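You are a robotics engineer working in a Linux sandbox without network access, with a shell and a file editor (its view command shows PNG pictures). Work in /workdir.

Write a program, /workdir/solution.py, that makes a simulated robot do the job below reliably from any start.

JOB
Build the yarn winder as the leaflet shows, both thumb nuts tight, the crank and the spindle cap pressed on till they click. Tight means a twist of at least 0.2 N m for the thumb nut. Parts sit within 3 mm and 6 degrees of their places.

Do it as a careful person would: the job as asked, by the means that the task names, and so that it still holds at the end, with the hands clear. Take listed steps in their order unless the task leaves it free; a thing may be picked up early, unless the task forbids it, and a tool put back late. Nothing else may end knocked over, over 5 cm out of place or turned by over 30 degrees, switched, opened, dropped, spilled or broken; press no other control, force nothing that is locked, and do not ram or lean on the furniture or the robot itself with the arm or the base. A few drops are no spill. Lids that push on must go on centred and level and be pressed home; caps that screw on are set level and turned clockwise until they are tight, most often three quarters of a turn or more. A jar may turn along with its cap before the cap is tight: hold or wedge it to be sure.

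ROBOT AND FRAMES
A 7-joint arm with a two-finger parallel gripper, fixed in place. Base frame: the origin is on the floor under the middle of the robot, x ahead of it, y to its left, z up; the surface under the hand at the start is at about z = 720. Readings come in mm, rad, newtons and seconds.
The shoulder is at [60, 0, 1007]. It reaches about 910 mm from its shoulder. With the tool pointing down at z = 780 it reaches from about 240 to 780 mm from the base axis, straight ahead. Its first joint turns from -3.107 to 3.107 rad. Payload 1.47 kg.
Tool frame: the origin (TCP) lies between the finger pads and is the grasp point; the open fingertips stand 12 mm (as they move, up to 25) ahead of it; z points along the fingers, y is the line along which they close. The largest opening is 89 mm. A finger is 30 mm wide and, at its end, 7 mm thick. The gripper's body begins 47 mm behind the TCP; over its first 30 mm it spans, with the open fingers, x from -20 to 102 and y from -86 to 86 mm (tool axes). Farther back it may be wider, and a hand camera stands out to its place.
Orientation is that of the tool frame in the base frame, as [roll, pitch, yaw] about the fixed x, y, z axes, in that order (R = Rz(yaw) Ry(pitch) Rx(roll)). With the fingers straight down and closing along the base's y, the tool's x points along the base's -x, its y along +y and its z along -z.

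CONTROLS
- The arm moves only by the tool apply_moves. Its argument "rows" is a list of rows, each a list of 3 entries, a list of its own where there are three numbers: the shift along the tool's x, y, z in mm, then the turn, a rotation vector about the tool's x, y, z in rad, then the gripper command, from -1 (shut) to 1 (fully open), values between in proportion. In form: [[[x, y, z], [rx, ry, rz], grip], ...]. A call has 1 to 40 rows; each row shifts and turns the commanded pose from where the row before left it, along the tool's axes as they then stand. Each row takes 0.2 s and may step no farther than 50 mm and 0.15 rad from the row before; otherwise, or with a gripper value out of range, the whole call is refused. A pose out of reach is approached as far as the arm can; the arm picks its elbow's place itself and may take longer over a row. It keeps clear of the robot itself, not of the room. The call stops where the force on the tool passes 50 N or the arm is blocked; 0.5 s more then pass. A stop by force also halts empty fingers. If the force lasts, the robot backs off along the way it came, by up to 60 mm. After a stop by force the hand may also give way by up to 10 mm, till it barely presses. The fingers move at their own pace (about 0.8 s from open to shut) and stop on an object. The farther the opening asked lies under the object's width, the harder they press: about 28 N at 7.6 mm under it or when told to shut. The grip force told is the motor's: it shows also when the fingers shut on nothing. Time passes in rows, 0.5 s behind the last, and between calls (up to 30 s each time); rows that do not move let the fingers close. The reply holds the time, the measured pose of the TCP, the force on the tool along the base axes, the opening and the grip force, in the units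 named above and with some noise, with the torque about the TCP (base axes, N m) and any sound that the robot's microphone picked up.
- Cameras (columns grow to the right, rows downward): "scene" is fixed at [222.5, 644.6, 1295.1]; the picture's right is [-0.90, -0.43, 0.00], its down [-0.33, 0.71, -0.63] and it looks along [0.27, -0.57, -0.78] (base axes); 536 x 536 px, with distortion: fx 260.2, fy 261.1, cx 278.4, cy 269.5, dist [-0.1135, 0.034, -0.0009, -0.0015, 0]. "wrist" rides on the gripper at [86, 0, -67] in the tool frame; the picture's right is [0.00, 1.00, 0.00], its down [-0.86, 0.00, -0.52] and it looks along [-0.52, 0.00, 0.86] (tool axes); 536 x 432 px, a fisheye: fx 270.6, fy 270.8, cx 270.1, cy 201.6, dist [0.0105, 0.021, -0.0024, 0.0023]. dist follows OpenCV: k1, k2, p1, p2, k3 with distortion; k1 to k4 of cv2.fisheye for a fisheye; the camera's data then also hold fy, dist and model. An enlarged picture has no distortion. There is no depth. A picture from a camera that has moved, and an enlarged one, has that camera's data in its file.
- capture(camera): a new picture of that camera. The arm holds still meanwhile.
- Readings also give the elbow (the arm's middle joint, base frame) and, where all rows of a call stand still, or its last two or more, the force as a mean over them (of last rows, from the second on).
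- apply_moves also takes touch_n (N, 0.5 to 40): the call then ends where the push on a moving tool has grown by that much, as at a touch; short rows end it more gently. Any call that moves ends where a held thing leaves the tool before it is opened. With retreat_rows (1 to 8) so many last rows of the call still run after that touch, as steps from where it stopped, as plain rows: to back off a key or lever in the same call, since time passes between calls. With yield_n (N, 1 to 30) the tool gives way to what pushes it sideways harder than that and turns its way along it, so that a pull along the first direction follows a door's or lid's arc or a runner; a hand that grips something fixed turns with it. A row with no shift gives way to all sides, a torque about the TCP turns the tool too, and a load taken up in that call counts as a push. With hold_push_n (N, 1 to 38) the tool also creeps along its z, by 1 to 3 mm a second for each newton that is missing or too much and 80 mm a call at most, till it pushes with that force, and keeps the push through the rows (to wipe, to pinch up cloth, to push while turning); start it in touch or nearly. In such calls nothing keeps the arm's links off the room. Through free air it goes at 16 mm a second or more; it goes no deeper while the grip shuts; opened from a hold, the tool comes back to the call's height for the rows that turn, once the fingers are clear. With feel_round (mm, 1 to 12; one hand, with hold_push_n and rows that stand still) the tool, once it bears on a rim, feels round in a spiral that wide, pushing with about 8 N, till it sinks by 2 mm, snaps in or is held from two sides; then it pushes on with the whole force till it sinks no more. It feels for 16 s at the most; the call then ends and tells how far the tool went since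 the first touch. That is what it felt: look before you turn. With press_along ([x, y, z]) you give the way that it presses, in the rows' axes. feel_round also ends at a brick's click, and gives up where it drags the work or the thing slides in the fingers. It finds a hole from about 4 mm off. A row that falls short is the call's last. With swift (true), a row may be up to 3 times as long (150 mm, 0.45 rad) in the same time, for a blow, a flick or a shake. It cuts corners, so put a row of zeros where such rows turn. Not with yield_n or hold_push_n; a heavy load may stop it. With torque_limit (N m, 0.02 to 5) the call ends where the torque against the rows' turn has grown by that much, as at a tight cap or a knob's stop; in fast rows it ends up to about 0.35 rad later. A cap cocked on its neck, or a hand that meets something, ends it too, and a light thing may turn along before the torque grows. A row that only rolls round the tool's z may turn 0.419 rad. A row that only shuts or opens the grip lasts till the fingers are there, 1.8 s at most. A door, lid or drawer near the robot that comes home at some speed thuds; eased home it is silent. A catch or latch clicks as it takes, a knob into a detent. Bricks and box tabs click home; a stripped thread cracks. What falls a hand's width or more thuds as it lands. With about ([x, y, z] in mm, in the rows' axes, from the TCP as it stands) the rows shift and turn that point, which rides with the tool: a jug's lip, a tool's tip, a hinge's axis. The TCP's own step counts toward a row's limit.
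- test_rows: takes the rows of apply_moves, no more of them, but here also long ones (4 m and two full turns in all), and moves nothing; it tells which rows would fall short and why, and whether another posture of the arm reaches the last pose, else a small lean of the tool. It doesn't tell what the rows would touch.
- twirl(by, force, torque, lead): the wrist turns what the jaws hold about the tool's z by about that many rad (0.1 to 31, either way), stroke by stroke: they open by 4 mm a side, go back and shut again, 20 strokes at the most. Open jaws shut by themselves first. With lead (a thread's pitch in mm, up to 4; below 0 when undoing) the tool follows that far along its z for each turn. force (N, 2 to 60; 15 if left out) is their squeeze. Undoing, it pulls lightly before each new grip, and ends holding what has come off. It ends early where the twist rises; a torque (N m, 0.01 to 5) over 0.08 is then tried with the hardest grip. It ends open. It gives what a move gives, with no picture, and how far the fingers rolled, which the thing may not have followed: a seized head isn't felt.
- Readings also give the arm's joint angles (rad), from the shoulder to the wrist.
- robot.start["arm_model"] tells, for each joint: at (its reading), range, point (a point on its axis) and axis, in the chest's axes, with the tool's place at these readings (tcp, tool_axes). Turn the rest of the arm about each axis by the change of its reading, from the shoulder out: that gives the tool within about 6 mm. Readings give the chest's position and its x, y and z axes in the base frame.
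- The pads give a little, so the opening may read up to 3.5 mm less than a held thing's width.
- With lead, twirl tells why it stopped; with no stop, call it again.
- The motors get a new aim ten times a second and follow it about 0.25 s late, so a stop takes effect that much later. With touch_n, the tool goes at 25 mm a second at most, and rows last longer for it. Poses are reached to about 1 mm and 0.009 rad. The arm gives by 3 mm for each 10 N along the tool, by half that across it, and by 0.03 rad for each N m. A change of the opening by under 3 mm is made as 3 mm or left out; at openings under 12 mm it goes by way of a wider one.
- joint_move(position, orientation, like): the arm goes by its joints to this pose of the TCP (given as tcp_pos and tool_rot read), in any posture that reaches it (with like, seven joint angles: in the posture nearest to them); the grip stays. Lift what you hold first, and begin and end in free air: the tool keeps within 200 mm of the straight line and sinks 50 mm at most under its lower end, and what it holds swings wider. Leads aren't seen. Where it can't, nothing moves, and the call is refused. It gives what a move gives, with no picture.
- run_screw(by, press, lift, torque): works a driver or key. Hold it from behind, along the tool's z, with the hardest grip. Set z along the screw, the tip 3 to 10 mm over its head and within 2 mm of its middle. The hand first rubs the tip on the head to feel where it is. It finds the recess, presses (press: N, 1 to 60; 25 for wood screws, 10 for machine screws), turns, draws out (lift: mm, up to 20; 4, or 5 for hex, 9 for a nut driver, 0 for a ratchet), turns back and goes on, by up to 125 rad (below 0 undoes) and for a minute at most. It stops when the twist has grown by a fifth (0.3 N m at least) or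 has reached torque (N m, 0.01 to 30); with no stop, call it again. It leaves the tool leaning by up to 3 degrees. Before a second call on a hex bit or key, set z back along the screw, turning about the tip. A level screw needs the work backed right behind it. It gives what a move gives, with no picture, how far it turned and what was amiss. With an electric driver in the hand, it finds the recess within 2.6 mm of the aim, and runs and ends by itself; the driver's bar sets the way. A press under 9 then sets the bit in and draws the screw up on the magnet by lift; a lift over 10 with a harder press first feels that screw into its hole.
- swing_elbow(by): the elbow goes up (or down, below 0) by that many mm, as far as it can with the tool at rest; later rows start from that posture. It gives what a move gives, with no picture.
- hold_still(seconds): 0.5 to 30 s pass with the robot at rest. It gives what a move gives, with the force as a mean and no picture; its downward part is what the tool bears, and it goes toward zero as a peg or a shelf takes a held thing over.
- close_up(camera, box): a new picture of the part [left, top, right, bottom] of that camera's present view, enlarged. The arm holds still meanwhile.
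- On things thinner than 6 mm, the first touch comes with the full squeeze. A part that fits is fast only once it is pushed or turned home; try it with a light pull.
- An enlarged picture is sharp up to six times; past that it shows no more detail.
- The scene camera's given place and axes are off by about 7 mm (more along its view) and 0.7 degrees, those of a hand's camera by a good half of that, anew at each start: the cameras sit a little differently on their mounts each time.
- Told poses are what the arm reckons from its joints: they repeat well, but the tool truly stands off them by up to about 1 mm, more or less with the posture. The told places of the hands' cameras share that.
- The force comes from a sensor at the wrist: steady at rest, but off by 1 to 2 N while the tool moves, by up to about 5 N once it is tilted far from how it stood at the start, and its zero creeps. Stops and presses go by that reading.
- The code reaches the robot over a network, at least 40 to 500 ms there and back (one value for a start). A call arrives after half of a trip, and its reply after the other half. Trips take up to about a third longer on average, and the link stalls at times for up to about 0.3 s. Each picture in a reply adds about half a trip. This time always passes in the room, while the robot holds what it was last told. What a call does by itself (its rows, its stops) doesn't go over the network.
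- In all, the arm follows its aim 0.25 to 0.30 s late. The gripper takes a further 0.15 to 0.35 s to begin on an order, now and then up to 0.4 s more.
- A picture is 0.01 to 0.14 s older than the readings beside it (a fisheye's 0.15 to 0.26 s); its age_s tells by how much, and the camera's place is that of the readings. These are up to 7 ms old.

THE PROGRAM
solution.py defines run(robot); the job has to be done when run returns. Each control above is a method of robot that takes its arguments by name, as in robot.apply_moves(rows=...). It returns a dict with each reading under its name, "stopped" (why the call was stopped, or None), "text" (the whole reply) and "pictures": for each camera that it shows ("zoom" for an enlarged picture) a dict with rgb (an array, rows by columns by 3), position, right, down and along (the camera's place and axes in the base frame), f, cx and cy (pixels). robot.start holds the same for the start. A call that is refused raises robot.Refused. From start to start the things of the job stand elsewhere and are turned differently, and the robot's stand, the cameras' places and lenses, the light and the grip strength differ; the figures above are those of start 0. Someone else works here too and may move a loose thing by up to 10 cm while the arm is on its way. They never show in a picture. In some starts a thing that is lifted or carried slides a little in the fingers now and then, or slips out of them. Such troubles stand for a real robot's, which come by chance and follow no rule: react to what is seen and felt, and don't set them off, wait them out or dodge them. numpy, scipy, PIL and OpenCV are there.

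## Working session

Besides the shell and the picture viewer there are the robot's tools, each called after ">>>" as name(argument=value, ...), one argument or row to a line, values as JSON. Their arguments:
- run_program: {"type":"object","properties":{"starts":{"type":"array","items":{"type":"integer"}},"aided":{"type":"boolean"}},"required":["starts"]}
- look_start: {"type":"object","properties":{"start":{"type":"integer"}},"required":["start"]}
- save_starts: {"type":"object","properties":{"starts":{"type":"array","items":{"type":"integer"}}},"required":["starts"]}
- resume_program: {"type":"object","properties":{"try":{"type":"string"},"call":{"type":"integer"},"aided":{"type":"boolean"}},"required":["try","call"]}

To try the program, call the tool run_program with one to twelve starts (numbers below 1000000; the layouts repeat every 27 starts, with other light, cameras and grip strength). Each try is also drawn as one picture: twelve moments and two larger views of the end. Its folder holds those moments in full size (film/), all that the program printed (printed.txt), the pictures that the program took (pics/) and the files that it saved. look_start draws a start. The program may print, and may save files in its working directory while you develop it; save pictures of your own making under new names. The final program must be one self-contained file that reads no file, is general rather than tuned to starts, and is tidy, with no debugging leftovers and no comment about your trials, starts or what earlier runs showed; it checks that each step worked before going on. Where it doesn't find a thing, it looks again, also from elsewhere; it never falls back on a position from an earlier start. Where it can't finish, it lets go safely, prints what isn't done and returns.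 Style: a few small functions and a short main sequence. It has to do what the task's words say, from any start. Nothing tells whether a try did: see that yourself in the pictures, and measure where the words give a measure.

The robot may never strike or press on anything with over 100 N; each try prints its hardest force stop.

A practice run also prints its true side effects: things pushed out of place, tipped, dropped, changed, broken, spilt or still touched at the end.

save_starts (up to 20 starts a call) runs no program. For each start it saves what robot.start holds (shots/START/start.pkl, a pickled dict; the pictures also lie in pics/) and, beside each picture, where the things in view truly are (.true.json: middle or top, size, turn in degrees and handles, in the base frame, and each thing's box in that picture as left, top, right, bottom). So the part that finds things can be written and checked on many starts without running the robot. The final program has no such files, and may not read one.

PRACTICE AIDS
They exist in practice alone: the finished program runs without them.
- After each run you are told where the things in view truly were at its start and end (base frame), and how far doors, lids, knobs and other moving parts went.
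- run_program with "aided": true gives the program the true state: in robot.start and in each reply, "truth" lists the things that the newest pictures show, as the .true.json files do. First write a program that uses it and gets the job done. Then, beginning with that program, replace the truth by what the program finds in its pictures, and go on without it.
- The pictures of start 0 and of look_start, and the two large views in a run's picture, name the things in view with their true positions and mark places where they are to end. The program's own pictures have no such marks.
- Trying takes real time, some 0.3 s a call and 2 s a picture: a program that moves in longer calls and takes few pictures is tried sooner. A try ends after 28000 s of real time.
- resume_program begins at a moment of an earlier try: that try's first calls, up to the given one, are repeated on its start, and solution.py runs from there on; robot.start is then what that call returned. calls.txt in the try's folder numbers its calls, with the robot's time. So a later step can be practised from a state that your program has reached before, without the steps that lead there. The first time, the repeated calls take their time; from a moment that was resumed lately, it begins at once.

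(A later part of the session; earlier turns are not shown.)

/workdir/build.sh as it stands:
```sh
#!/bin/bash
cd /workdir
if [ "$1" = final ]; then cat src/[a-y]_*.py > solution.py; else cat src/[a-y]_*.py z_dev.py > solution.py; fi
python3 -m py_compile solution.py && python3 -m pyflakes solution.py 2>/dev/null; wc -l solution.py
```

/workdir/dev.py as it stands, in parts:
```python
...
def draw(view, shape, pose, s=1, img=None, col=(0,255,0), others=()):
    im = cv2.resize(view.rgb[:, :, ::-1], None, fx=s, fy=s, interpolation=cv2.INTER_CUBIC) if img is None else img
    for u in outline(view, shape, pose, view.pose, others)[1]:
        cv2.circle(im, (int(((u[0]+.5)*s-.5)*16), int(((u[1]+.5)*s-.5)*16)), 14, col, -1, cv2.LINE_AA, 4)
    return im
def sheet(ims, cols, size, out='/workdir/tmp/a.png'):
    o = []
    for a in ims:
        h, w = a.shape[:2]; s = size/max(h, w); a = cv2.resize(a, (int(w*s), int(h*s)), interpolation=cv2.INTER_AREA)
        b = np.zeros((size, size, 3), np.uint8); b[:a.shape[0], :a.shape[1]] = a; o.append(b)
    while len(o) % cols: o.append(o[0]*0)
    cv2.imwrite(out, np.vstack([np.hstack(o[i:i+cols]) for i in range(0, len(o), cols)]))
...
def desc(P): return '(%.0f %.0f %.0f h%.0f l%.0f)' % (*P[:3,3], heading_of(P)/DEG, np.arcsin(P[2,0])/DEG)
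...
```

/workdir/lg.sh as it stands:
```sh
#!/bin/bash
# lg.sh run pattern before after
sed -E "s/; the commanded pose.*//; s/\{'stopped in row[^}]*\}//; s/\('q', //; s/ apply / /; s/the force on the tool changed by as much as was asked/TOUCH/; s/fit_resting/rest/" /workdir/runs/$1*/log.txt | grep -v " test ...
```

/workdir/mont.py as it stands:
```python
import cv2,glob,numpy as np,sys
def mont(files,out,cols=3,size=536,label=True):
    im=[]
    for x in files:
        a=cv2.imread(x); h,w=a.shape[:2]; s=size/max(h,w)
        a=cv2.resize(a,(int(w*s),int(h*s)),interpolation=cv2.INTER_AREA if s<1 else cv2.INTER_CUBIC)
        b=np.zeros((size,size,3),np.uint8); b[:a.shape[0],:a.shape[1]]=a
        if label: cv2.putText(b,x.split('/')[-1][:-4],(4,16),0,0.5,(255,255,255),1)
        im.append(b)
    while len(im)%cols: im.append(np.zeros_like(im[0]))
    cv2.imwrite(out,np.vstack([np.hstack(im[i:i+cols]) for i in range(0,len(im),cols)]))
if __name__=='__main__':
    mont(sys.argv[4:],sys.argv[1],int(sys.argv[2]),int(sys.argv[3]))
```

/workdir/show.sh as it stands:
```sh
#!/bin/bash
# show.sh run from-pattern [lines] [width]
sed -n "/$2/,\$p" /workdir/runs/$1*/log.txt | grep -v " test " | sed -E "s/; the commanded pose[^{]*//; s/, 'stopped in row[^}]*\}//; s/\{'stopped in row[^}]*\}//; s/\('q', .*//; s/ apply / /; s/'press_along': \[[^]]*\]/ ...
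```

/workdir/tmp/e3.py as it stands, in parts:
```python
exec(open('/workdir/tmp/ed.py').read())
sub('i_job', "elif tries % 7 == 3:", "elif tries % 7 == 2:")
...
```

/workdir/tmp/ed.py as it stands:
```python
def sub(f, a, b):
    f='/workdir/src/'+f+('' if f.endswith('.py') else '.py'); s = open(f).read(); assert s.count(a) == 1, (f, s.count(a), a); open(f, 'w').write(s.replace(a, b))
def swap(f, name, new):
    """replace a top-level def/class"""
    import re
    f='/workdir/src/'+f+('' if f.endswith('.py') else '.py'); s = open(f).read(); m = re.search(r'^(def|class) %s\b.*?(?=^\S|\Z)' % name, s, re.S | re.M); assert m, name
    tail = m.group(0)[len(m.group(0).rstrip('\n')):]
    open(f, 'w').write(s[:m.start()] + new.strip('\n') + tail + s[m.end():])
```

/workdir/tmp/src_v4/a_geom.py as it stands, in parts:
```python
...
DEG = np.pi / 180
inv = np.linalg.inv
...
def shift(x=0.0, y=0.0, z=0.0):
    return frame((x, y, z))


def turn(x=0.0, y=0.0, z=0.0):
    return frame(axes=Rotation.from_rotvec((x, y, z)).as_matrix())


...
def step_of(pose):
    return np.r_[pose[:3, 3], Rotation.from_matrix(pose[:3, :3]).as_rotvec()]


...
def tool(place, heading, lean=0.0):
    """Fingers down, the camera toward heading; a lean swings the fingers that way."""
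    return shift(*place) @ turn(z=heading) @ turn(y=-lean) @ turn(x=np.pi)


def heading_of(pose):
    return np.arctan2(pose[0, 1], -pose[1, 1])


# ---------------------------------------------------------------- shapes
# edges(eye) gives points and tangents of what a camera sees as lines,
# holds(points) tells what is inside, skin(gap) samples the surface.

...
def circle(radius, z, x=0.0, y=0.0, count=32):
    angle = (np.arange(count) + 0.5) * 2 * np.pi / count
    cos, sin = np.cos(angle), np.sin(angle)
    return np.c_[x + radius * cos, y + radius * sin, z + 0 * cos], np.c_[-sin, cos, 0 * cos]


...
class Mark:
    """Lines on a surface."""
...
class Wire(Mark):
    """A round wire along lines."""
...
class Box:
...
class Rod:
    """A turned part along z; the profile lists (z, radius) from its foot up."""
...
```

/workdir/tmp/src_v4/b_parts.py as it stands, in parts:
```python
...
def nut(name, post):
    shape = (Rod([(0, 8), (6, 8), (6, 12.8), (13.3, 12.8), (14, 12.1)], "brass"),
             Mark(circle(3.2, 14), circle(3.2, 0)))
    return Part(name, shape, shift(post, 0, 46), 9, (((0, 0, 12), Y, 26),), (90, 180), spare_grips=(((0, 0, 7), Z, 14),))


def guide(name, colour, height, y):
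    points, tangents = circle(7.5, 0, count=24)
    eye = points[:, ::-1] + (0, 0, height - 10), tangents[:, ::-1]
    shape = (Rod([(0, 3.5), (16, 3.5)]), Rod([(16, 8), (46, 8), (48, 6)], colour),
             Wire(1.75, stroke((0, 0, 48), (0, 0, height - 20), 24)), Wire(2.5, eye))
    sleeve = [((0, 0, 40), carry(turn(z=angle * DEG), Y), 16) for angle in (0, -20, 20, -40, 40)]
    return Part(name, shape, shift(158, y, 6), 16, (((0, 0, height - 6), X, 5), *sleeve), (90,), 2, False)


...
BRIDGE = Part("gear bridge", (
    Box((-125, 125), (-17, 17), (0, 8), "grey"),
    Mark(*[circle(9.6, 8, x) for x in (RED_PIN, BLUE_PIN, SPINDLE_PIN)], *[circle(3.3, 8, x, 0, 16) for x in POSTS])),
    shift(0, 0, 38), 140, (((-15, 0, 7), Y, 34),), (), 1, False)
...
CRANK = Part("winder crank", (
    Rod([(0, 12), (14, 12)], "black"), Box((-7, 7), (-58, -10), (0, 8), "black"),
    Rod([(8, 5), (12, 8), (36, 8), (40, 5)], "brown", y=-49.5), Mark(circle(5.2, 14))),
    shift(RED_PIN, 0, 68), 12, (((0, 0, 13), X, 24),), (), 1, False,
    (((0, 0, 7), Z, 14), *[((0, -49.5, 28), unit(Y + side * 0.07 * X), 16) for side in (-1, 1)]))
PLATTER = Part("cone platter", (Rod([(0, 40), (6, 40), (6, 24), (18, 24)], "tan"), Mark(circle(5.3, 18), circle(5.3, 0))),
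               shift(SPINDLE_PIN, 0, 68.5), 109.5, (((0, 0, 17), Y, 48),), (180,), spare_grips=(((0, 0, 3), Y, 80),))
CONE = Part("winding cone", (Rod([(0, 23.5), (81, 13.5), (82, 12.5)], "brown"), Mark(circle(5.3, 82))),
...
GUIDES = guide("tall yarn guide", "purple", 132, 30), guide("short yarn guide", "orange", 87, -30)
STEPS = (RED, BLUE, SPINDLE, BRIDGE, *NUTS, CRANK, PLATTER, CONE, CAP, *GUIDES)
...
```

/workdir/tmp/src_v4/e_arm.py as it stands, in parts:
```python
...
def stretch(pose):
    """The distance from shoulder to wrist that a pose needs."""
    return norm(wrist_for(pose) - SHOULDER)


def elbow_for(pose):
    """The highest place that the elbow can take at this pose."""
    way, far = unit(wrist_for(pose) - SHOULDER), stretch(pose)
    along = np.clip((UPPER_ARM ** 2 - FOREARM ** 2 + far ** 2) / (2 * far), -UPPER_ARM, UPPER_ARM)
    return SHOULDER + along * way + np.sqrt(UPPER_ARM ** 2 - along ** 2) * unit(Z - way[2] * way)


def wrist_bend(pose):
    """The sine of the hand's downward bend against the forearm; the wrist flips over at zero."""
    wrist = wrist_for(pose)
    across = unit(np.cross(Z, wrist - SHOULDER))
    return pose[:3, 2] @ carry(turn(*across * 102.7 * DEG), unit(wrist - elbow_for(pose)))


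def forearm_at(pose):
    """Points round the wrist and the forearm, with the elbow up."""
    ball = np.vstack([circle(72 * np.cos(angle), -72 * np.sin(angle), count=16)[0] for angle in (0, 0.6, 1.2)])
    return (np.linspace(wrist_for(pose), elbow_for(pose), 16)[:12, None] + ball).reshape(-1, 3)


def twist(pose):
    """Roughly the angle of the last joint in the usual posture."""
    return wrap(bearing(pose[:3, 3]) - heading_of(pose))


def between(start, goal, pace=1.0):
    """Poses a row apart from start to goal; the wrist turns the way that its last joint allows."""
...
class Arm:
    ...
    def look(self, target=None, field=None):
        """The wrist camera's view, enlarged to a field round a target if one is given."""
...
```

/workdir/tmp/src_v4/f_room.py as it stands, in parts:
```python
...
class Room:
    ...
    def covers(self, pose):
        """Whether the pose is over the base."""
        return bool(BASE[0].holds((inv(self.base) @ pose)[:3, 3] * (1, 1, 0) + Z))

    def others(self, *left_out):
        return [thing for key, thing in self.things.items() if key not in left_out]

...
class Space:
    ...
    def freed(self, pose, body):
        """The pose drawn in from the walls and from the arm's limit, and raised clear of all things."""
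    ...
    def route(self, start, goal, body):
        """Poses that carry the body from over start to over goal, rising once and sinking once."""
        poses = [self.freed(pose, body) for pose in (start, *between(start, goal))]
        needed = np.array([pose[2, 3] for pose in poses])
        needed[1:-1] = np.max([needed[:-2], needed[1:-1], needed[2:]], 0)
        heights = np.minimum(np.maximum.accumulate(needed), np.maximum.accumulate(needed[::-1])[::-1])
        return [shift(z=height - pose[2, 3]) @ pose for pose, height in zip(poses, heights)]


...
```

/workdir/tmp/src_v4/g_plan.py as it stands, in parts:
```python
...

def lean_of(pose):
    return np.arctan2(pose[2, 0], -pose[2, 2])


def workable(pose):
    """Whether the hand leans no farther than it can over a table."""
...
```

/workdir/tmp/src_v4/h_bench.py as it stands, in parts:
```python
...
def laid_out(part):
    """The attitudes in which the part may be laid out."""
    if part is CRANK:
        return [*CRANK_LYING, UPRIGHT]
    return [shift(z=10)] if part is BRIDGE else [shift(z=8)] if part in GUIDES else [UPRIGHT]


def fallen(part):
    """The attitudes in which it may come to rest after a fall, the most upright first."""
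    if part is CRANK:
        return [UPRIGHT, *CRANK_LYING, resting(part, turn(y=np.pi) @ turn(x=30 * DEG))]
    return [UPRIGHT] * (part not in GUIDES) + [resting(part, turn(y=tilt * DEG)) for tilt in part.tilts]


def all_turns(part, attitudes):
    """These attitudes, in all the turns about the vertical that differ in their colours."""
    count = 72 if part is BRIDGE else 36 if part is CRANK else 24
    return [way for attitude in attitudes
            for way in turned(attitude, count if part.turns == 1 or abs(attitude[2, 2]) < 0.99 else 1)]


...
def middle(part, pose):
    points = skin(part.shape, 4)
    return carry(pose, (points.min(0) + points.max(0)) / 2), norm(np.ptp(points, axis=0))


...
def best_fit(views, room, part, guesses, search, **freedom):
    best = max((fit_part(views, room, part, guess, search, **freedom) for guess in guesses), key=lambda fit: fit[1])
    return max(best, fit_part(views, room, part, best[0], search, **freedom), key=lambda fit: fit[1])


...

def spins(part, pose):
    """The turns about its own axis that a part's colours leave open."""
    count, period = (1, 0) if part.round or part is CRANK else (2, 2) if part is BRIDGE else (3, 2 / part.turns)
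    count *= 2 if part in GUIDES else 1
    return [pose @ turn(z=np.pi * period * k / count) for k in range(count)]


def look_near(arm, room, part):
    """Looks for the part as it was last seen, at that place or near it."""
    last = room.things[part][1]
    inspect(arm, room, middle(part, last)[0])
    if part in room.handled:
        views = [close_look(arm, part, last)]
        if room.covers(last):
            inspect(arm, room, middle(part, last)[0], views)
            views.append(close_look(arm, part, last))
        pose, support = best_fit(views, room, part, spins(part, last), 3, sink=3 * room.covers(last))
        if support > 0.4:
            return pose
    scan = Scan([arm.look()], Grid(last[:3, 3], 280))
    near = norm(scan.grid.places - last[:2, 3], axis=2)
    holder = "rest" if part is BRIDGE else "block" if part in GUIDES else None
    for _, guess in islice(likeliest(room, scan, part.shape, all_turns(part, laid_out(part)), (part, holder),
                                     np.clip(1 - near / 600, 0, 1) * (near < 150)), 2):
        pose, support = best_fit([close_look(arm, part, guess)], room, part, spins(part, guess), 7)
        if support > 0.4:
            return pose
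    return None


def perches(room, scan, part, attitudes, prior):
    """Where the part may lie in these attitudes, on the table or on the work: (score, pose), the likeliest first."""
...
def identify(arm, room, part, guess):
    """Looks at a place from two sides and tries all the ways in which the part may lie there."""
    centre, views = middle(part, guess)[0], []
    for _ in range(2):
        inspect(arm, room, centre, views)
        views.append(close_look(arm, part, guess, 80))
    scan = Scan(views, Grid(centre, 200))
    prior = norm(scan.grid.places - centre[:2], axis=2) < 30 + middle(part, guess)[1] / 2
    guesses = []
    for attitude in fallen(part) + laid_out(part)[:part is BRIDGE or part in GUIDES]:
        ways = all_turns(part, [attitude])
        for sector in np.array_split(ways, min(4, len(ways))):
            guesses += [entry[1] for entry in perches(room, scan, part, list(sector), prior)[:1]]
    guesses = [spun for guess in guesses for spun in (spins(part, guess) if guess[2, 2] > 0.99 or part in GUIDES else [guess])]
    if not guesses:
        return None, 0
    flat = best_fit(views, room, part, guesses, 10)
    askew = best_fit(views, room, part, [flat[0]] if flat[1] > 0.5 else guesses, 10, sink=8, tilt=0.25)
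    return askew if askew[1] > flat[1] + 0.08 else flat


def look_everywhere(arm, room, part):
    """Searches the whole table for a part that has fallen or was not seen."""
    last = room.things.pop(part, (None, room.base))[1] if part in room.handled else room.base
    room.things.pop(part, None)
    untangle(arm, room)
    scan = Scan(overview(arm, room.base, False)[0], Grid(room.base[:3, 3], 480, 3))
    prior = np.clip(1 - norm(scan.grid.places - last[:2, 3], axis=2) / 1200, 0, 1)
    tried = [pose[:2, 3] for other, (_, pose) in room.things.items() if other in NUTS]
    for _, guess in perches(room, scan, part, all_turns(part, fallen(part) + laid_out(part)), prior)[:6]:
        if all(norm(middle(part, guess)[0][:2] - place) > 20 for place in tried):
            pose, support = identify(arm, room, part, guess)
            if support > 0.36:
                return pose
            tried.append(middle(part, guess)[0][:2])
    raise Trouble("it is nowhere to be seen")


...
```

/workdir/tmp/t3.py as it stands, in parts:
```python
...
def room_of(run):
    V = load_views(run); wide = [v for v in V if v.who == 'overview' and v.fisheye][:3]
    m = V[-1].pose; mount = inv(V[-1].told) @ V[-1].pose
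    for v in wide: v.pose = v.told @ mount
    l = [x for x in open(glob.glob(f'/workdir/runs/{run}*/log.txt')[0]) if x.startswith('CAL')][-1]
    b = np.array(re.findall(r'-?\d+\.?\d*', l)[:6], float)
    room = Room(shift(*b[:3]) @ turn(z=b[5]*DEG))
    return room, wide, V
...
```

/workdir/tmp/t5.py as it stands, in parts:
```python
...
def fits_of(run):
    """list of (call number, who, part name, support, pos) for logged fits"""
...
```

```bash
cd /workdir && ./lg.sh 023_start5 "untangle joint" 12 0 160 | head -20; echo; ./lg.sh 023_start7 "untangle joint" 12 0 160 | head -14; echo; ./lg.sh 023_start9 "untangle joint" 12 0 160 | head -14; grep -h STOCK runs/023_start[579]/log.txt; grep -h IDENT runs/023_start[579]/log.txt
```

```text
PEAK 0.30
  #473 screw_down<fit_on 1  t946 (453.4 349.9 798.2 h-3.8 l-15.0) F [-0.5, 0.8, 0.6] T [-0.11, -0.12, 0.05] w 35.5   
  #474 approach<inspect 4  t948 (453.7 349.8 938.0 h-3.8 l-14.9) F [-0.9, 0.7, 0.7] T [-0.1, -0.17, 0.04] w 35.5   [0.5, 0.4, 0.2, 1.6, 0.1, 1.3, 0.7], 1261)
  #475 approach<inspect 7  t950 (459.0 352.7 943.7 h12.4 l13.9) F [-0.8, 0.2, 0.8] T [-0.04, -0.07, -0.03] w 35.5   [0.5, 0.1, 0.2, 2.1, -0.2, 0.8, 0.7], 1294)
  #478 approach<inspect 14  t955 (438.0 401.8 942.4 h102.0 l0.3) F [-0.7, 0.2, 0.0] T [-0.04, -0.09, 0.01] w 35.5   [0.5, 0.3, 0.4, 1.7, -0.1, 1.1, -0.9], 1271)
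  fit48 best_fit right thumb nut [-0.    0.    0.01 -0.   -0.    0.  ] sup 0.69 [448.28 350.34 766.4 ]
AT right thumb nut -0.1 [109.78  -0.02  45.94] tilt 0
  #481 approach<inspect 5  t959 (481.7 441.7 900.7 h105.5 l13.9) F [-0.5, 0.7, 0.7] T [-0.13, -0.1, 0.0] w 35.5   [0.4, 0.5, 0.4, 1.7, 0.0, 0.9, -1.1], 1244)
  fit49 best_fit winder crank [ 0.19  0.02 -0.58  0.   -0.    0.27] sup 0.20 [462.97 450.85 732.  ]
  fit50 best_fit winder crank [   2.58   -5.05    1.22    0.      0.   -191.31] sup 0.28 [560.41 442.48 732.  ]
  #486 approach<untangle 4  t964 (481.4 440.6 960.3 h105.4 l14.1) F [-0.9, 0.3, 0.4] T [-0.08, -0.14, -0.02] w 35.5   [0.4, 0.4, 0.5, 1.6, 0.0, 1.0, -1.1], 1254
  #487 untangle<look_everywhere 4  t965 (481.2 441.0 1098.7 h105.4 l14.1) F [-0.4, 1.0, -0.1] T [-0.16, -0.09, 0.01] w 35.5   
  #488 take_posture<untangle joint 0  t967 (294.8 323.5 1099.7 h53.8 l0.1) F [-0.9, 0.2, 0.2] T [-0.03, -0.13, 0.0] w 35.5   
--
  #574 put_on<fit_on 10 {'hold_push_n': 19, 'press_along': [0.013999542671148515, -0.003592293787762167, 0.9998955486601298]} t1116 (338.2 465.9 809.9 h44.7 l-0
  #575 let_go<put_on 1  t1118 (338.1 465.7 810.1 h44.7 l-0.4) F [0.0, 0.5, 0.4] T [-0.07, -0.01, 0.0] w 38.8   
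  #576 approach<let_go 1  t1119 (336.7 463.0 836.2 h44.7 l-1.0) F [-0.3, 1.0, 0.2] T [-0.16, -0.03, 0.01] w 38.8   [0.6, 0.4, 0.5, 1.9, -0.3, 0.9, 0.4], 1251)
  #577 approach<let_go 2  t1120 (338.5 466.8 846.3 h44.7 l-0.3) F [-0.4, 1.0, 0.5] T [-0.14, -0.06, 0.01] w 38.8   [0.6, 0.4, 0.5, 1.9, -0.3, 0.9, 0.4], 1253)
  #578 approach<inspect 1  t1121 (338.5 466.8 848.0 h44.7 l-0.3) F [-0.1, 0.9, 0.3] T [-0.15, -0.01, 0.01] w 38.8   [0.6, 0.4, 0.5, 1.9, -0.3, 0.9, 0.4], 1253)
  #579 approach<inspect 6  t1123 (324.9 456.8 978.8 h59.7 l13.9) F [-0.5, 0.6, 0.2] T [-0.12, -0.05, -0.02] w 38.8   [0.4, 0.0, 0.6, 2.1, -0.0, 0.8, 0.0], 1299)

  #348 peak_twist<screw_down 1  t605 (363.7 506.7 794.6 h85.4 l0.0) F [0.6, 0.0, 0.5] T [0.01, 0.04, 0.15] w 26.0   
  #349 peak_twist<screw_down 1  t606 (363.8 506.7 794.6 h82.2 l0.0) F [-0.1, -0.1, 0.2] T [0.04, -0.09, 0.1] w 26.0   
PEAK 0.26
  #350 screw_down<fit_on 1  t607 (363.8 506.7 794.7 h82.2 l0.0) F [-0.1, -0.4, 0.4] T [0.05, -0.02, -0.01] w 36.1   
  #351 approach<inspect 1  t608 (363.7 506.2 833.0 h82.2 l-0.0) F [-0.2, -0.2, -0.1] T [0.02, -0.03, -0.01] w 36.1   [1.1, 0.5, -0.0, 1.7, 0.0, 0.9, -0.4], 1230
  #352 approach<inspect 6  t610 (368.6 518.4 944.7 h59.2 l13.8) F [-0.9, -0.7, 0.2] T [0.09, -0.13, -0.02] w 36.1   [1.2, 0.3, -0.1, 1.8, 0.1, 0.8, -0.0], 1272)
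  #355 approach<inspect 14  t615 (409.9 481.2 936.2 h-31.2 l-0.0) F [0.1, 0.0, 0.1] T [0.0, 0.02, -0.01] w 36.1   [1.2, 0.5, -0.4, 1.5, 0.2, 1.2, 1.4], 1245)
  fit38 best_fit left thumb nut [-0.01  0.   -0.01 -0.    0.    0.  ] sup 0.75 [363.65 507.11 765.2 ]
AT left thumb nut -0.7 [-110.15    0.05   45.35] tilt 0
  #358 approach<inspect 11  t620 (177.3 710.7 896.8 h18.6 l28.2) F [-1.9, -1.4, -0.2] T [0.19, -0.28, 0.03] w 36.1   [1.7, 0.9, -0.3, 1.1, -0.3, 1.0, 1.3], 1162
  #361 approach<untangle 4  t624 (176.8 710.6 956.1 h18.6 l28.2) F [-1.7, -1.3, -0.2] T [0.18, -0.23, 0.02] w 36.1   [1.7, 0.8, -0.3, 1.0, -0.3, 1.2, 1.3], 1170
  #362 untangle<look_everywhere 4  t625 (176.5 709.9 1055.2 h18.7 l28.2) F [-1.4, -1.1, -0.2] T [0.16, -0.21, 0.02] w 36.1  {'out of reach, approached as far as
  #363 take_posture<untangle joint 0  t628 (325.7 299.0 1099.7 h48.5 l0.2) F [-0.2, 0.0, 0.2] T [0.0, -0.02, -0.02] w 36.1   
--

GAP blue gear [ 0.03  0.37 -0.8 ]
  #102 let_go<put_on 1  t161 (560.6 310.9 781.4 h34.4 l-0.5) F [-0.3, -0.5, -0.1] T [0.08, -0.04, 0.01] w 32.8   
  #103 approach<let_go 1  t162 (560.2 310.7 819.9 h34.3 l-0.5) F [-0.2, 0.2, 0.2] T [-0.02, -0.03, 0.01] w 32.8   [0.2, 0.6, 0.4, 1.7, -0.3, 0.9, 0.2], 1219)
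  #104 approach<let_go 2  t163 (560.2 310.9 819.8 h34.4 l-0.5) F [-0.3, 0.2, 0.1] T [-0.01, -0.06, 0.01] w 32.8   [0.2, 0.6, 0.4, 1.7, -0.3, 0.9, 0.2], 1218)
  #105 approach<inspect 5  t165 (569.0 318.3 932.3 h32.1 l13.9) F [-0.6, 0.0, 0.3] T [0.01, -0.09, 0.0] w 32.8   [0.1, 0.3, 0.5, 1.8, -0.2, 0.8, 0.1], 1268)
  #108 approach<inspect 14  t170 (588.0 266.5 924.2 h-58.3 l-0.1) F [0.0, -0.1, 0.5] T [0.02, 0.0, 0.01] w 32.8   [0.3, 0.4, 0.2, 1.6, -0.1, 1.1, 1.5], 1248)
  fit21 best_fit blue gear [0.  0.  0.  0.  0.  0.1] sup 0.74 [559.83 311.35 744.5 ]
AT blue gear -0.7 [16.57  0.38 24.33] tilt 0
  #111 approach<inspect 10  t176 (814.7 212.0 965.5 h-15.5 l27.8) F [-0.9, -0.3, 0.0] T [0.06, -0.11, 0.04] w 32.8   [0.3, 0.9, 0.1, 0.8, -0.5, 1.0, 0.8], 1138)
  fit22 best_fit spindle gear [-0.   -0.    1.88 -0.   -0.    0.15] sup 0.39 [844.19 203.07 720.  ]
  #115 approach<untangle 4  t180 (803.1 208.9 1023.8 h-15.4 l27.9) F [-0.3, -0.1, -0.5] T [0.03, -0.06, 0.03] w 32.8   [0.3, 0.9, 0.1, 0.7, -0.4, 1.2, 0.7], 115
  #116 untangle<look_everywhere 2  t181 (802.2 208.1 1056.8 h-15.3 l28.2) F [-0.3, -0.5, 0.0] T [0.07, -0.05, 0.04] w 32.8  {'out of reach, approached as far as
  #117 take_posture<untangle joint 0  t184 (392.8 220.2 1100.4 h33.6 l0.1) F [0.1, -0.3, 0.0] T [0.05, 0.02, 0.01] w 32.8   
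STOCK {'base': [371.0, 428.0], 'tall yarn guide': [553.0, 135.0], 'block': [525.0, 126.0], 'short yarn guide': [496.0, 117.0], 'red gear': [169.0, 608.0], 'blue gear': [209.0, 482.0], 'cone platter': [367.0, 214.0], 'winding cone': [551.0, 258.0], 'spindle gear': [621.0, 336.0], 'gear bridge': [213.0, 338.0], 'rest': [213.0, 338.0], 'winder crank': [461.0, 450.0], 'left thumb nut': [409.0, 574.0], 'right thumb nut': [175.0, 258.0], 'spindle cap': [273.0, 180.0]}
STOCK {'base': [442.0, 429.0], 'tall yarn guide': [522.0, 122.0], 'block': [502.0, 99.0], 'short yarn guide': [482.0, 77.0], 'red gear': [232.0, 429.0], 'blue gear': [490.0, 511.0], 'cone platter': [578.0, 215.0], 'winding cone': [756.0, 317.0], 'spindle gear': [674.0, 261.0], 'gear bridge': [350.0, 217.0], 'rest': [350.0, 217.0], 'winder crank': [394.0, 259.0], 'left thumb nut': [564.0, 459.0], 'right thumb nut': [206.0, 719.0], 'spindle cap': [656.0, 121.0]}
STOCK {'base': [548.0, 323.0], 'tall yarn guide': [556.0, 90.0], 'block': [550.0, 61.0], 'short yarn guide': [544.0, 32.0], 'red gear': [268.0, 379.0], 'blue gear': [346.0, 465.0], 'cone platter': [754.0, 129.0], 'winding cone': [696.0, -49.0], 'spindle gear': [844.0, 203.0], 'gear bridge': [384.0, 167.0], 'rest': [384.0, 167.0], 'winder crank': [470.0, 537.0], 'left thumb nut': [316.0, 313.0], 'right thumb nut': [510.0, 225.0], 'spindle cap': [620.0, -21.0]}
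IDENT winder crank [460.64 448.94 732.  ] (array([462.96, 451.24, 732.08]), np.float64(-0.034805773430585586)) 0.5245203926878156
IDENT winder crank [343.64 448.94 766.  ] (array([335.54, 463.79, 790.46]), np.float64(0.9952744294411177)) 0.6080194997344995
IDENT right thumb nut [492.61 390.31 778.77] (array([477.47, 389.16, 778.77]), np.float64(7.755653521519736e-12)) 0.2320875291179561
IDENT right thumb nut [204.61 717.31 720.  ] (array([201.08, 726.67, 732.77]), np.float64(1.2892702101902752e-11)) 0.2306686472356989
IDENT right thumb nut [177.61 630.31 732.77] (array([163.7 , 628.54, 719.99]), np.float64(1.0)) 0.7238697557420027
IDENT winder crank [411.61 453.31 766.  ] (array([418.2 , 411.83, 754.  ]), np.float64(-0.034805773296554654)) 0.15801821643988834
IDENT winder crank [366.61 486.31 766.  ] (array([406.7 , 465.07, 789.41]), np.float64(0.9956704922813443)) 0.595910661536495
IDENT spindle gear [844.84 202.79 720.  ] (array([843.93, 202.94, 720.02]), np.float64(0.9999999999999998)) 0.4028939630655196
```

```bash
cd /workdir && python3 mont.py tmp/a.png 3 420 runs/023_start5/fit049.jpg runs/023_start5/fit050.jpg runs/023_start5/fit05[1-2].jpg runs/023_start9/fit022.jpg runs/023_start9/fit024.jpg; ls runs/023_start7/pics | head -5
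```

```text
000_scene.json
000_scene.png
000_wrist.json
000_wrist.png
006_wrist.json
```

View /workdir/tmp/a.png

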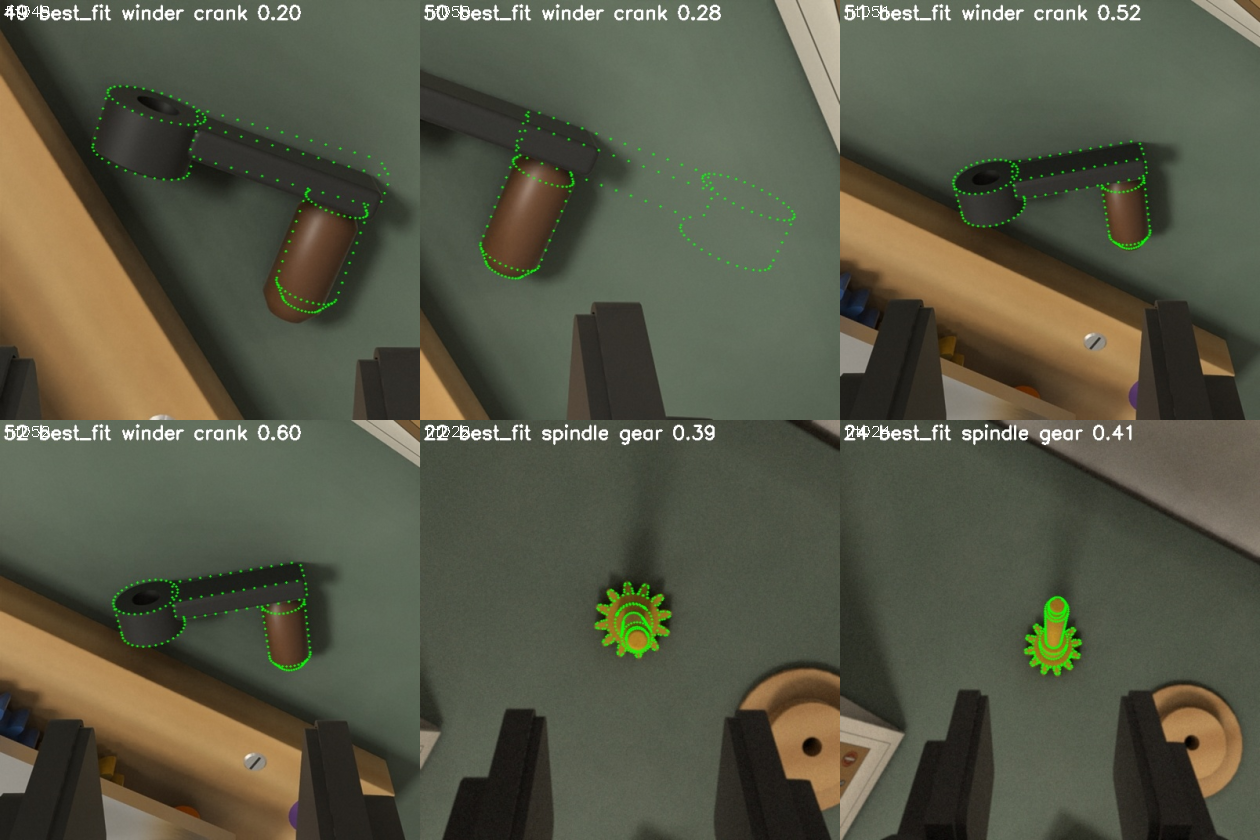

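```bash
cd /workdir && ./show.sh 023_start5 "PLAN cone platter" 24 260; grep -A22 "PLAN cone platter" runs/023_start5/log.txt | grep -o "#[0-9]* approach.*t[0-9]* (.\{30\}\|('q'.*" | cut -c1-120
```

```text
PLAN cone platter ('16.5', 48, '(360.5 216.1 755.8 h-45.0 l40.0)', '(415.8 380.3 824.8 h120.0 l40.0)')
  #624 take<put_on 1  t1215 (359.5 223.7 899.4 h125.1 l13.8) F [-0.7, 1.3, 0.5] w 62.9   
  #625 approach<take 26  t1222 (326.1 250.4 812.6 h-45.2 l40.1) F [-0.5, 0.9, 0.6] w 62.9   
  fit72 still_there cone platter [-0.19  0.19 -5.57 -0.   -0.    0.  ] sup 0.70 [365.   211.57 719.99]
  #628 approach<hover 3  t1225 (360.4 216.6 787.7 h-45.1 l40.1) F [-0.2, 0.8, 0.1] w 62.9   
  #629 hover<reach_down 1  t1226 (360.1 216.2 787.6 h-45.1 l40.1) F [-0.4, 0.9, 0.3] w 62.9   
  #630 reach_down<take 8 {'touch_n': 6} t1228 (360.6 216.0 756.7 h-45.0 l39.7) F [-0.1, 0.6, 0.5] w 62.9   
  fit73 still_there cone platter [ -0.24   0.38 -11.02   0.     0.     0.  ] sup 0.74 [364.76 211.94 719.98]
  #633 take<put_on 1  t1232 (360.5 216.1 756.4 h-45.0 l39.7) F [-0.2, 1.0, 0.6] w 48.1   
  #634 approach<put_on 1  t1232 (360.0 216.0 776.6 h-45.0 l39.7) F [-0.5, 0.8, -0.2] w 48.1   
  #635 approach<put_on 24  t1239 (408.2 359.7 955.0 h98.9 l39.7) F [-0.5, 1.4, 0.3] w 48.1 stopped in row 23: the arm was blocked{'the forearm leant on something, up to 25 N': '', 'stops so far': 1 
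  #636 raise_elbow<approach swing 0 {'by': 167.85392590178822} t1241 (409.0 359.0 954.7 h98.7 l39.8) F [-0.4, 1.8, 0.0] w 48.1  {'the forearm leant on something, up to 14 N': '', 'stops so far': 1} 
  fit74 measure_held cone platter [ 0.02 -0.05 -0.06 -0.13  2.82 -0.04] sup 0.66 [407.51 366.45 918.31]
HELD cone platter [ 0.71 -0.35  0.59  0.06 24.74  0.18]
  #639 approach<hover 4  t1244 (417.1 379.8 954.2 h119.8 l38.2) F [-0.4, 1.7, 0.4] w 48.1  {'stops so far': 1} 
  #640 hover<reach_down 1  t1245 (415.9 380.6 954.5 h119.7 l38.2) F [-0.6, 1.4, 0.3] w 48.1  {'stops so far': 1} 
  #641 reach_down<put_on 2 {'touch_n': 6} t1246 (415.9 380.2 947.6 h119.7 l38.2) F [-0.5, 1.5, 0.2] w 48.1  {'stops so far': 1} 
  fit75 put_on spindle gear [0. 0. 0.] sup 0.00 [412.52 386.1  745.45]
  #644 settle<slide_on 2  t1249 (416.3 380.7 938.3 h119.7 l38.5) F [-0.2, 1.5, 0.5] w 48.1  {'stops so far': 1} 
  #645 lower<slide_on 40 {'touch_n': 7} t1258 (414.8 382.2 848.4 h119.7 l38.5) F [-0.3, 1.1, 0.2] w 48.1  {'stops so far': 1} 
  #646 lower<slide_on 11 {'touch_n': 7} t1260 (415.7 382.2 824.4 h119.8 l38.4) F [-0.6, -2.7, 4.8] w 48.1  {'stops so far': 1} 
GAP cone platter [ 0.93 -1.46 -1.22]
  #647 let_go<put_on 1  t1262 (415.6 381.9 824.4 h119.7 l38.5) F [-0.8, 1.5, 0.5] w 62.9  {'stops so far': 1} 
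  #648 approach<let_go 2  t1264 (414.6 383.4 872.2 h119.7 l38.5) F [-0.8, 1.6, 0.5] w 62.9  {'stops so far': 1} 
#625 approach<take apply 26  t1222 (326.1 250.4 812.6 h-45.2 l40.1
('q', [1.0, 0.1, 0.1, 2.5, -0.8, 1.0, 2.5], 1291)
#628 approach<hover apply 3  t1225 (360.4 216.6 787.7 h-45.1 l40.1
('q', [0.9, 0.2, 0.1, 2.5, -1.0, 0.9, 2.5], 1287)
#634 approach<put_on apply 1  t1232 (360.0 216.0 776.6 h-45.0 l39.7
('q', [0.9, 0.2, 0.1, 2.5, -1.0, 0.9, 2.6], 1283)
#635 approach<put_on apply 24  t1239 (408.2 359.7 955.0 h98.9 l39.7)
('q', [2.2, -1.2, -1.4, 2.3, -0.8, 0.8, -0.5], 1133)
('q', [2.0, -0.2, -1.3, 2.3, 0.7, 0.7, -1.6], 1298)
#639 approach<hover apply 4  t1244 (417.1 379.8 954.2 h119.8 l38.2
('q', [2.6, -0.4, -1.9, 2.0, 0.4, 0.9, -1.7], 1271)
```

```bash
cd /workdir && cat > tmp/t7.py <<'E'
exec(open('/workdir/dev.py').read())
a = tool((360,216,776), -45*DEG, 40*DEG); b = tool((416,380,955), 120*DEG, 40*DEG); a[2,3]=955
for p in between(a, b)[::2]: print(desc(p), '%.2f %.0f %.2f' % (wrist_bend(p), stretch(p), twist(p)), elbow_for(p).round())
E
python3 tmp/t7.py; grep -h "approach" runs/023_start*/log.txt | python3 -c "
import sys,re
n=0
for l in sys.stdin:
    if 'raise_elbow' in l: print(l[:140].strip())
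" | wc -l; grep -h raise_elbow runs/023_start*/log.txt | sed -E 's/F \[.*//' | awk '{print $6, $8,$9,$10,$11,$12}' | sort -rn | head -20
```

```text
(363 224 955 h-37 l40) 0.66 320 1.28 [  53.  -15. 1304.]
(368 239 955 h-21 l40) 0.53 291 1.03 [  42.  -36. 1302.]
(373 255 955 h-6 l40) 0.38 265 0.78 [  31.  -52. 1299.]
(379 271 955 h10 l40) 0.22 247 0.53 [  20.  -58. 1296.]
(384 286 955 h26 l40) 0.09 240 0.27 [  16.  -52. 1297.]
(389 302 955 h41 l40) 0.03 246 0.02 [  19.  -38. 1299.]
(395 318 955 h57 l40) 0.06 265 -0.24 [  31.  -22. 1302.]
(400 333 955 h73 l40) 0.16 296 -0.50 [  52.   -5. 1305.]
(405 349 955 h89 l40) 0.31 338 -0.76 [  81.   12. 1304.]
(411 364 955 h104 l40) 0.47 388 -1.02 [ 116.   29. 1298.]
(416 380 955 h120 l40) 0.62 443 -1.28 [ 154.   49. 1285.]
6
167.85392590178822} (409.0 359.0 954.7 h98.7 l39.8)
110.99437041544002} (589.4 274.5 952.9 h89.7 l39.9)
100.70694797498209} (695.6 267.2 827.6 h-30.2 l40.1)
51.877700536364046} (567.3 259.2 851.4 h45.3 l-0.2)
51.65577519800786} (259.8 476.7 778.8 h63.7 l-29.8)
48.26931748573634} (295.4 461.1 779.0 h64.1 l-29.8)
```

```bash
cd /workdir && cat > tmp/e1.py <<'E'
exec(open('/workdir/tmp/ed.py').read())
sub('g_plan', '''def lean_of(pose):
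    return np.arctan2(pose[2, 0], -pose[2, 2])


''', '')
sub('a_geom', '''    return np.arctan2(pose[0, 1], -pose[1, 1])
''', '''    return np.arctan2(pose[0, 1], -pose[1, 1])


def lean_of(pose):
    return np.arctan2(pose[2, 0], -pose[2, 2])
''')
sub('e_arm', '''def forearm_at(pose):''', '''def eased(pose, bend):
    """The pose with so much less lean that the wrist keeps this bend."""
    while wrist_bend(pose) < bend and lean_of(pose) > 0:
        pose = pose @ turn(y=-2 * DEG)
    return pose


def forearm_at(pose):''')
sub('f_room', '''        poses = [self.freed(pose, body) for pose in (start, *between(start, goal))]
''', '''        bend = min(wrist_bend(start), wrist_bend(goal), 0.6) - 0.03
        poses = [self.freed(eased(pose, bend), body) for pose in (start, *between(start, goal))]
''')
# models
sub('b_parts', '(6, 12.8), (13.3, 12.8), (14, 12.1)]', '(6, 13), (13, 13), (14, 12.1)]')
sub('b_parts', 'Mark(circle(3.2, 14), circle(3.2, 0))', 'Mark(circle(3.3, 14), circle(3.3, 0))')
sub('b_parts', 'circle(7.5, 0, count=24)', 'circle(7.75, 0, count=24)')
sub('b_parts', '(0, 0, height - 10), tangents', '(0, 0, height - 10.8), tangents')
sub('b_parts', 'Wire(2.5, eye)', 'Wire(2.2, eye)')
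sub('b_parts', 'Box((-7, 7), (-58, -10), (0, 8), "black")', 'Box((-7, 7), (-57, -10), (0, 8), "black")')
sub('b_parts', 'y=-49.5)', 'y=-49)')
sub('b_parts', '(0, -49.5, 28)', '(0, -49, 28)')
sub('b_parts', 'Rod([(0, 40), (6, 40), (6, 24), (18, 24)]', 'Rod([(0, 40), (4.8, 40), (4.8, 24), (18.2, 24)]')
sub('b_parts', 'Mark(circle(5.3, 18), circle(5.3, 0))', 'Mark(circle(5.3, 18.2), circle(5.3, 0))')
sub('b_parts', '(((0, 0, 3), Y, 80),)', '(((0, 0, 2.5), Y, 80),)')
E
python3 tmp/e1.py && cat > tmp/t8.py <<'E'
exec(open("/workdir/tmp/t5.py").read().split("\nif __name__")[0])
ims=[]
for run in ['023_start4','023_start5','023_start7','023_start6','023_start8','023_start9','022_start1']:
    room, wide, V = room_of(run); F = fits_of(run)
    for p in STEPS[:6]: room.things[p] = p.shape, room.base @ p.seat
    log = open(glob.glob(f'/workdir/runs/{run}*/log.txt')[0]).read().split('\n')
    i = max(k for k,l in enumerate(log) if l.startswith('GAP winder crank') and 'put_on' not in '' and any('slide_on' in x for x in log[k-2:k]))
    c0 = int(re.search(r'#(\d+)', next(l for l in log[i:] if 'let_go' in l)).group(1))
    vs = [v for v in V if v.call > c0 and v.who == 'close_look'][:2]
    seat = room.base @ CRANK.seat
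    P, sup = best_fit(vs, room, CRANK, [seat], 3, sink=3)
    P2, sup2 = best_fit(vs, room, CRANK, [seat], 3, sink=3, tilt=0.05)
    print(run, '%.2f' % sup, step_of(inv(seat) @ P)*[1,1,1,57,57,57], '%.2f' % sup2, step_of(inv(seat) @ P2)*[1,1,1,57,57,57])
    ims += [draw(v, CRANK.shape, P, others=room.others()) for v in vs]
sheet(ims[:8], 4, 400)
E
python3 tmp/t8.py
```

```text
023_start4 0.40 [-0.01 -0.92  2.63  0.    0.   -0.94] 0.70 [-0.15  0.18  2.44  5.25  0.41  2.36]
023_start5 0.42 [ 0.05 -1.04  1.41  0.    0.    0.29] 0.71 [ 0.11  0.24  1.81  5.38 -0.58  1.38]
023_start7 0.37 [-0.24 -0.68  1.9   0.   -0.    0.46] 0.71 [-0.16  0.75  1.96  5.94 -0.37 -2.22]
023_start6 0.73 [-0.09 -0.24  0.23 -0.   -0.    0.09] 0.70 [-0.05 -0.38 -0.09 -0.55 -0.08  0.04]
023_start8 0.66 [-0.23  0.06  0.68 -0.    0.   -0.09] 0.68 [-0.22 -0.04  0.52 -0.25  0.02 -0.12]
023_start9 0.42 [-0.03 -0.93  1.51  0.    0.    1.11] 0.69 [ 0.05  0.21  1.74  5.59  0.08 -1.98]
022_start1 0.44 [ 0.13 -0.98  2.5   0.    0.    0.29] 0.73 [ 0.17  0.3   2.51  5.8  -0.21  0.19]
```

View /workdir/tmp/a.png

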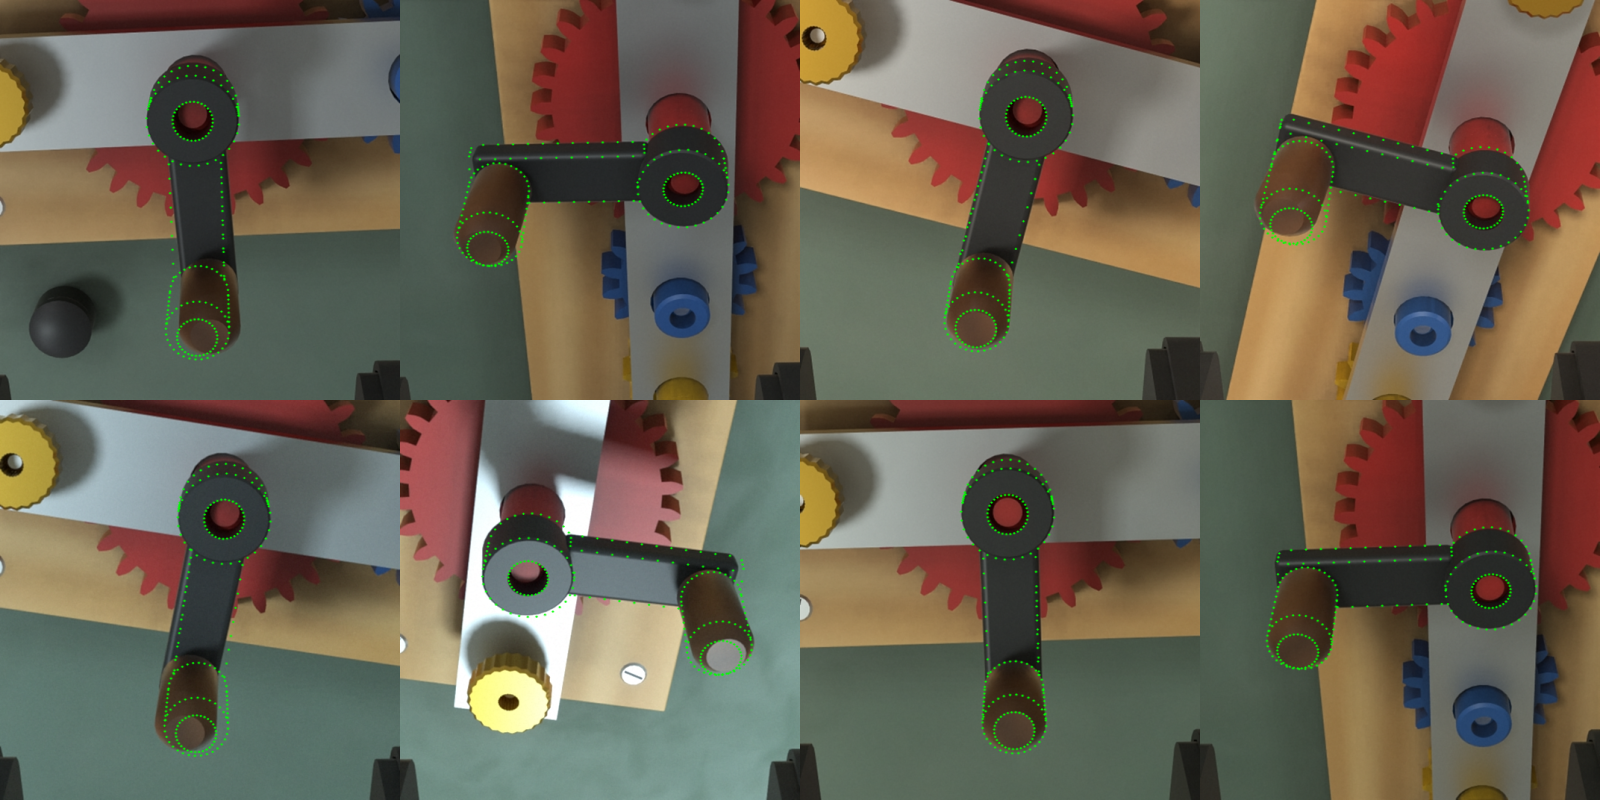

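```bash
cd /workdir && cat > tmp/e2.py <<'E'
exec(open('/workdir/tmp/ed.py').read())
swap('h_bench', 'close_look', '''
def level_or_askew(views, room, part, guesses, search, sinks, tilt):
    """Fits the part as resting level, unless a tilted pose explains the views clearly better."""
    level = best_fit(views, room, part, guesses, search, sink=sinks[0])
    askew = best_fit(views, room, part, [level[0]] if level[1] > 0.5 else guesses, search, sink=sinks[1], tilt=tilt)
    return askew if askew[1] > level[1] + 0.08 else level


def close_look(arm, part, pose, margin=30):
    centre, size = middle(part, pose)
    return arm.look(centre, 0.85 * size + margin)
''')
swap('h_bench', 'spins', '''
def spins(part, pose):
    """The turns that a part's colours leave open."""
    if part is CRANK:
        centre = middle(part, pose)[0]
        return [shift(*centre) @ turn(z=angle * DEG) @ shift(*-centre) @ pose for angle in (0, -4, 4)]
    count, period = (1, 0) if part.round else (2, 2) if part is BRIDGE else (3, 2 / part.turns)
    count *= 2 if part in GUIDES else 1
    return [pose @ turn(z=np.pi * period * k / count) for k in range(count)]
''')
sub('h_bench', '''        pose, support = best_fit(views, room, part, spins(part, last), 3, sink=3 * room.covers(last))
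        if support > 0.4:
''', '''        pose, support = level_or_askew(views, room, part, spins(part, last), 3, [3 * room.covers(last)] * 2, 0.05)
        if support > 0.37:
''')
sub('h_bench', '''spins(part, guess), 7)
        if support > 0.4:''', '''spins(part, guess), 7)
        if support > 0.35:''')
sub('h_bench', '''    flat = best_fit(views, room, part, guesses, 10)
    askew = best_fit(views, room, part, [flat[0]] if flat[1] > 0.5 else guesses, 10, sink=8, tilt=0.25)
    return askew if askew[1] > flat[1] + 0.08 else flat
''', '''    return level_or_askew(views, room, part, guesses, 10, (0.1, 8), 0.25)
''')
E
python3 tmp/e2.py; ./build.sh; sed -n '/^def look_near/,/^def perches/p' src/h_bench.py
```

```text
1647 solution.py
def look_near(arm, room, part):
    """Looks for the part as it was last seen, at that place or near it."""
    last = room.things[part][1]
    inspect(arm, room, middle(part, last)[0])
    if part in room.handled:
        views = [close_look(arm, part, last)]
        if room.covers(last):
            inspect(arm, room, middle(part, last)[0], views)
            views.append(close_look(arm, part, last))
        pose, support = level_or_askew(views, room, part, spins(part, last), 3, [3 * room.covers(last)] * 2, 0.05)
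        if support > 0.37:
            return pose
    scan = Scan([arm.look()], Grid(last[:3, 3], 280))
    near = norm(scan.grid.places - last[:2, 3], axis=2)
    holder = "rest" if part is BRIDGE else "block" if part in GUIDES else None
    for _, guess in islice(likeliest(room, scan, part.shape, all_turns(part, laid_out(part)), (part, holder),
                                     np.clip(1 - near / 600, 0, 1) * (near < 150)), 2):
        pose, support = best_fit([close_look(arm, part, guess)], room, part, spins(part, guess), 7)
        if support > 0.35:
            return pose
    return None


def perches(room, scan, part, attitudes, prior):
```

```bash
cd /workdir && cat > tmp/e3.py <<'E'
exec(open('/workdir/tmp/ed.py').read())
sub('h_bench', '''    guesses = []
    for attitude in fallen''', '''    guesses = [guess]
    for attitude in fallen''')
sub('h_bench', '''    if not guesses:
        return None, 0
''', '')
sub('h_bench', '''    last = room.things.pop(part, (None, room.base))[1] if part in room.handled else room.base
    room.things.pop(part, None)
''', '''    last = room.things.pop(part, (None, room.base))[1]
    last = last if part in room.handled else room.base
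''')
sub('h_bench', '''    for _, guess in perches(room, scan, part, all_turns(part, fallen(part) + laid_out(part)), prior)[:6]:
''', '''    found = perches(room, scan, part, all_turns(part, fallen(part) + laid_out(part)), prior)[:6]
    for guess in [last] * (part in room.handled and room.covers(last)) + [pose for _, pose in found]:
''')
E
python3 tmp/e3.py; ./build.sh; rm -rf tmp/src_v5; cp -r src tmp/src_v5
```

```text
1646 solution.py
```

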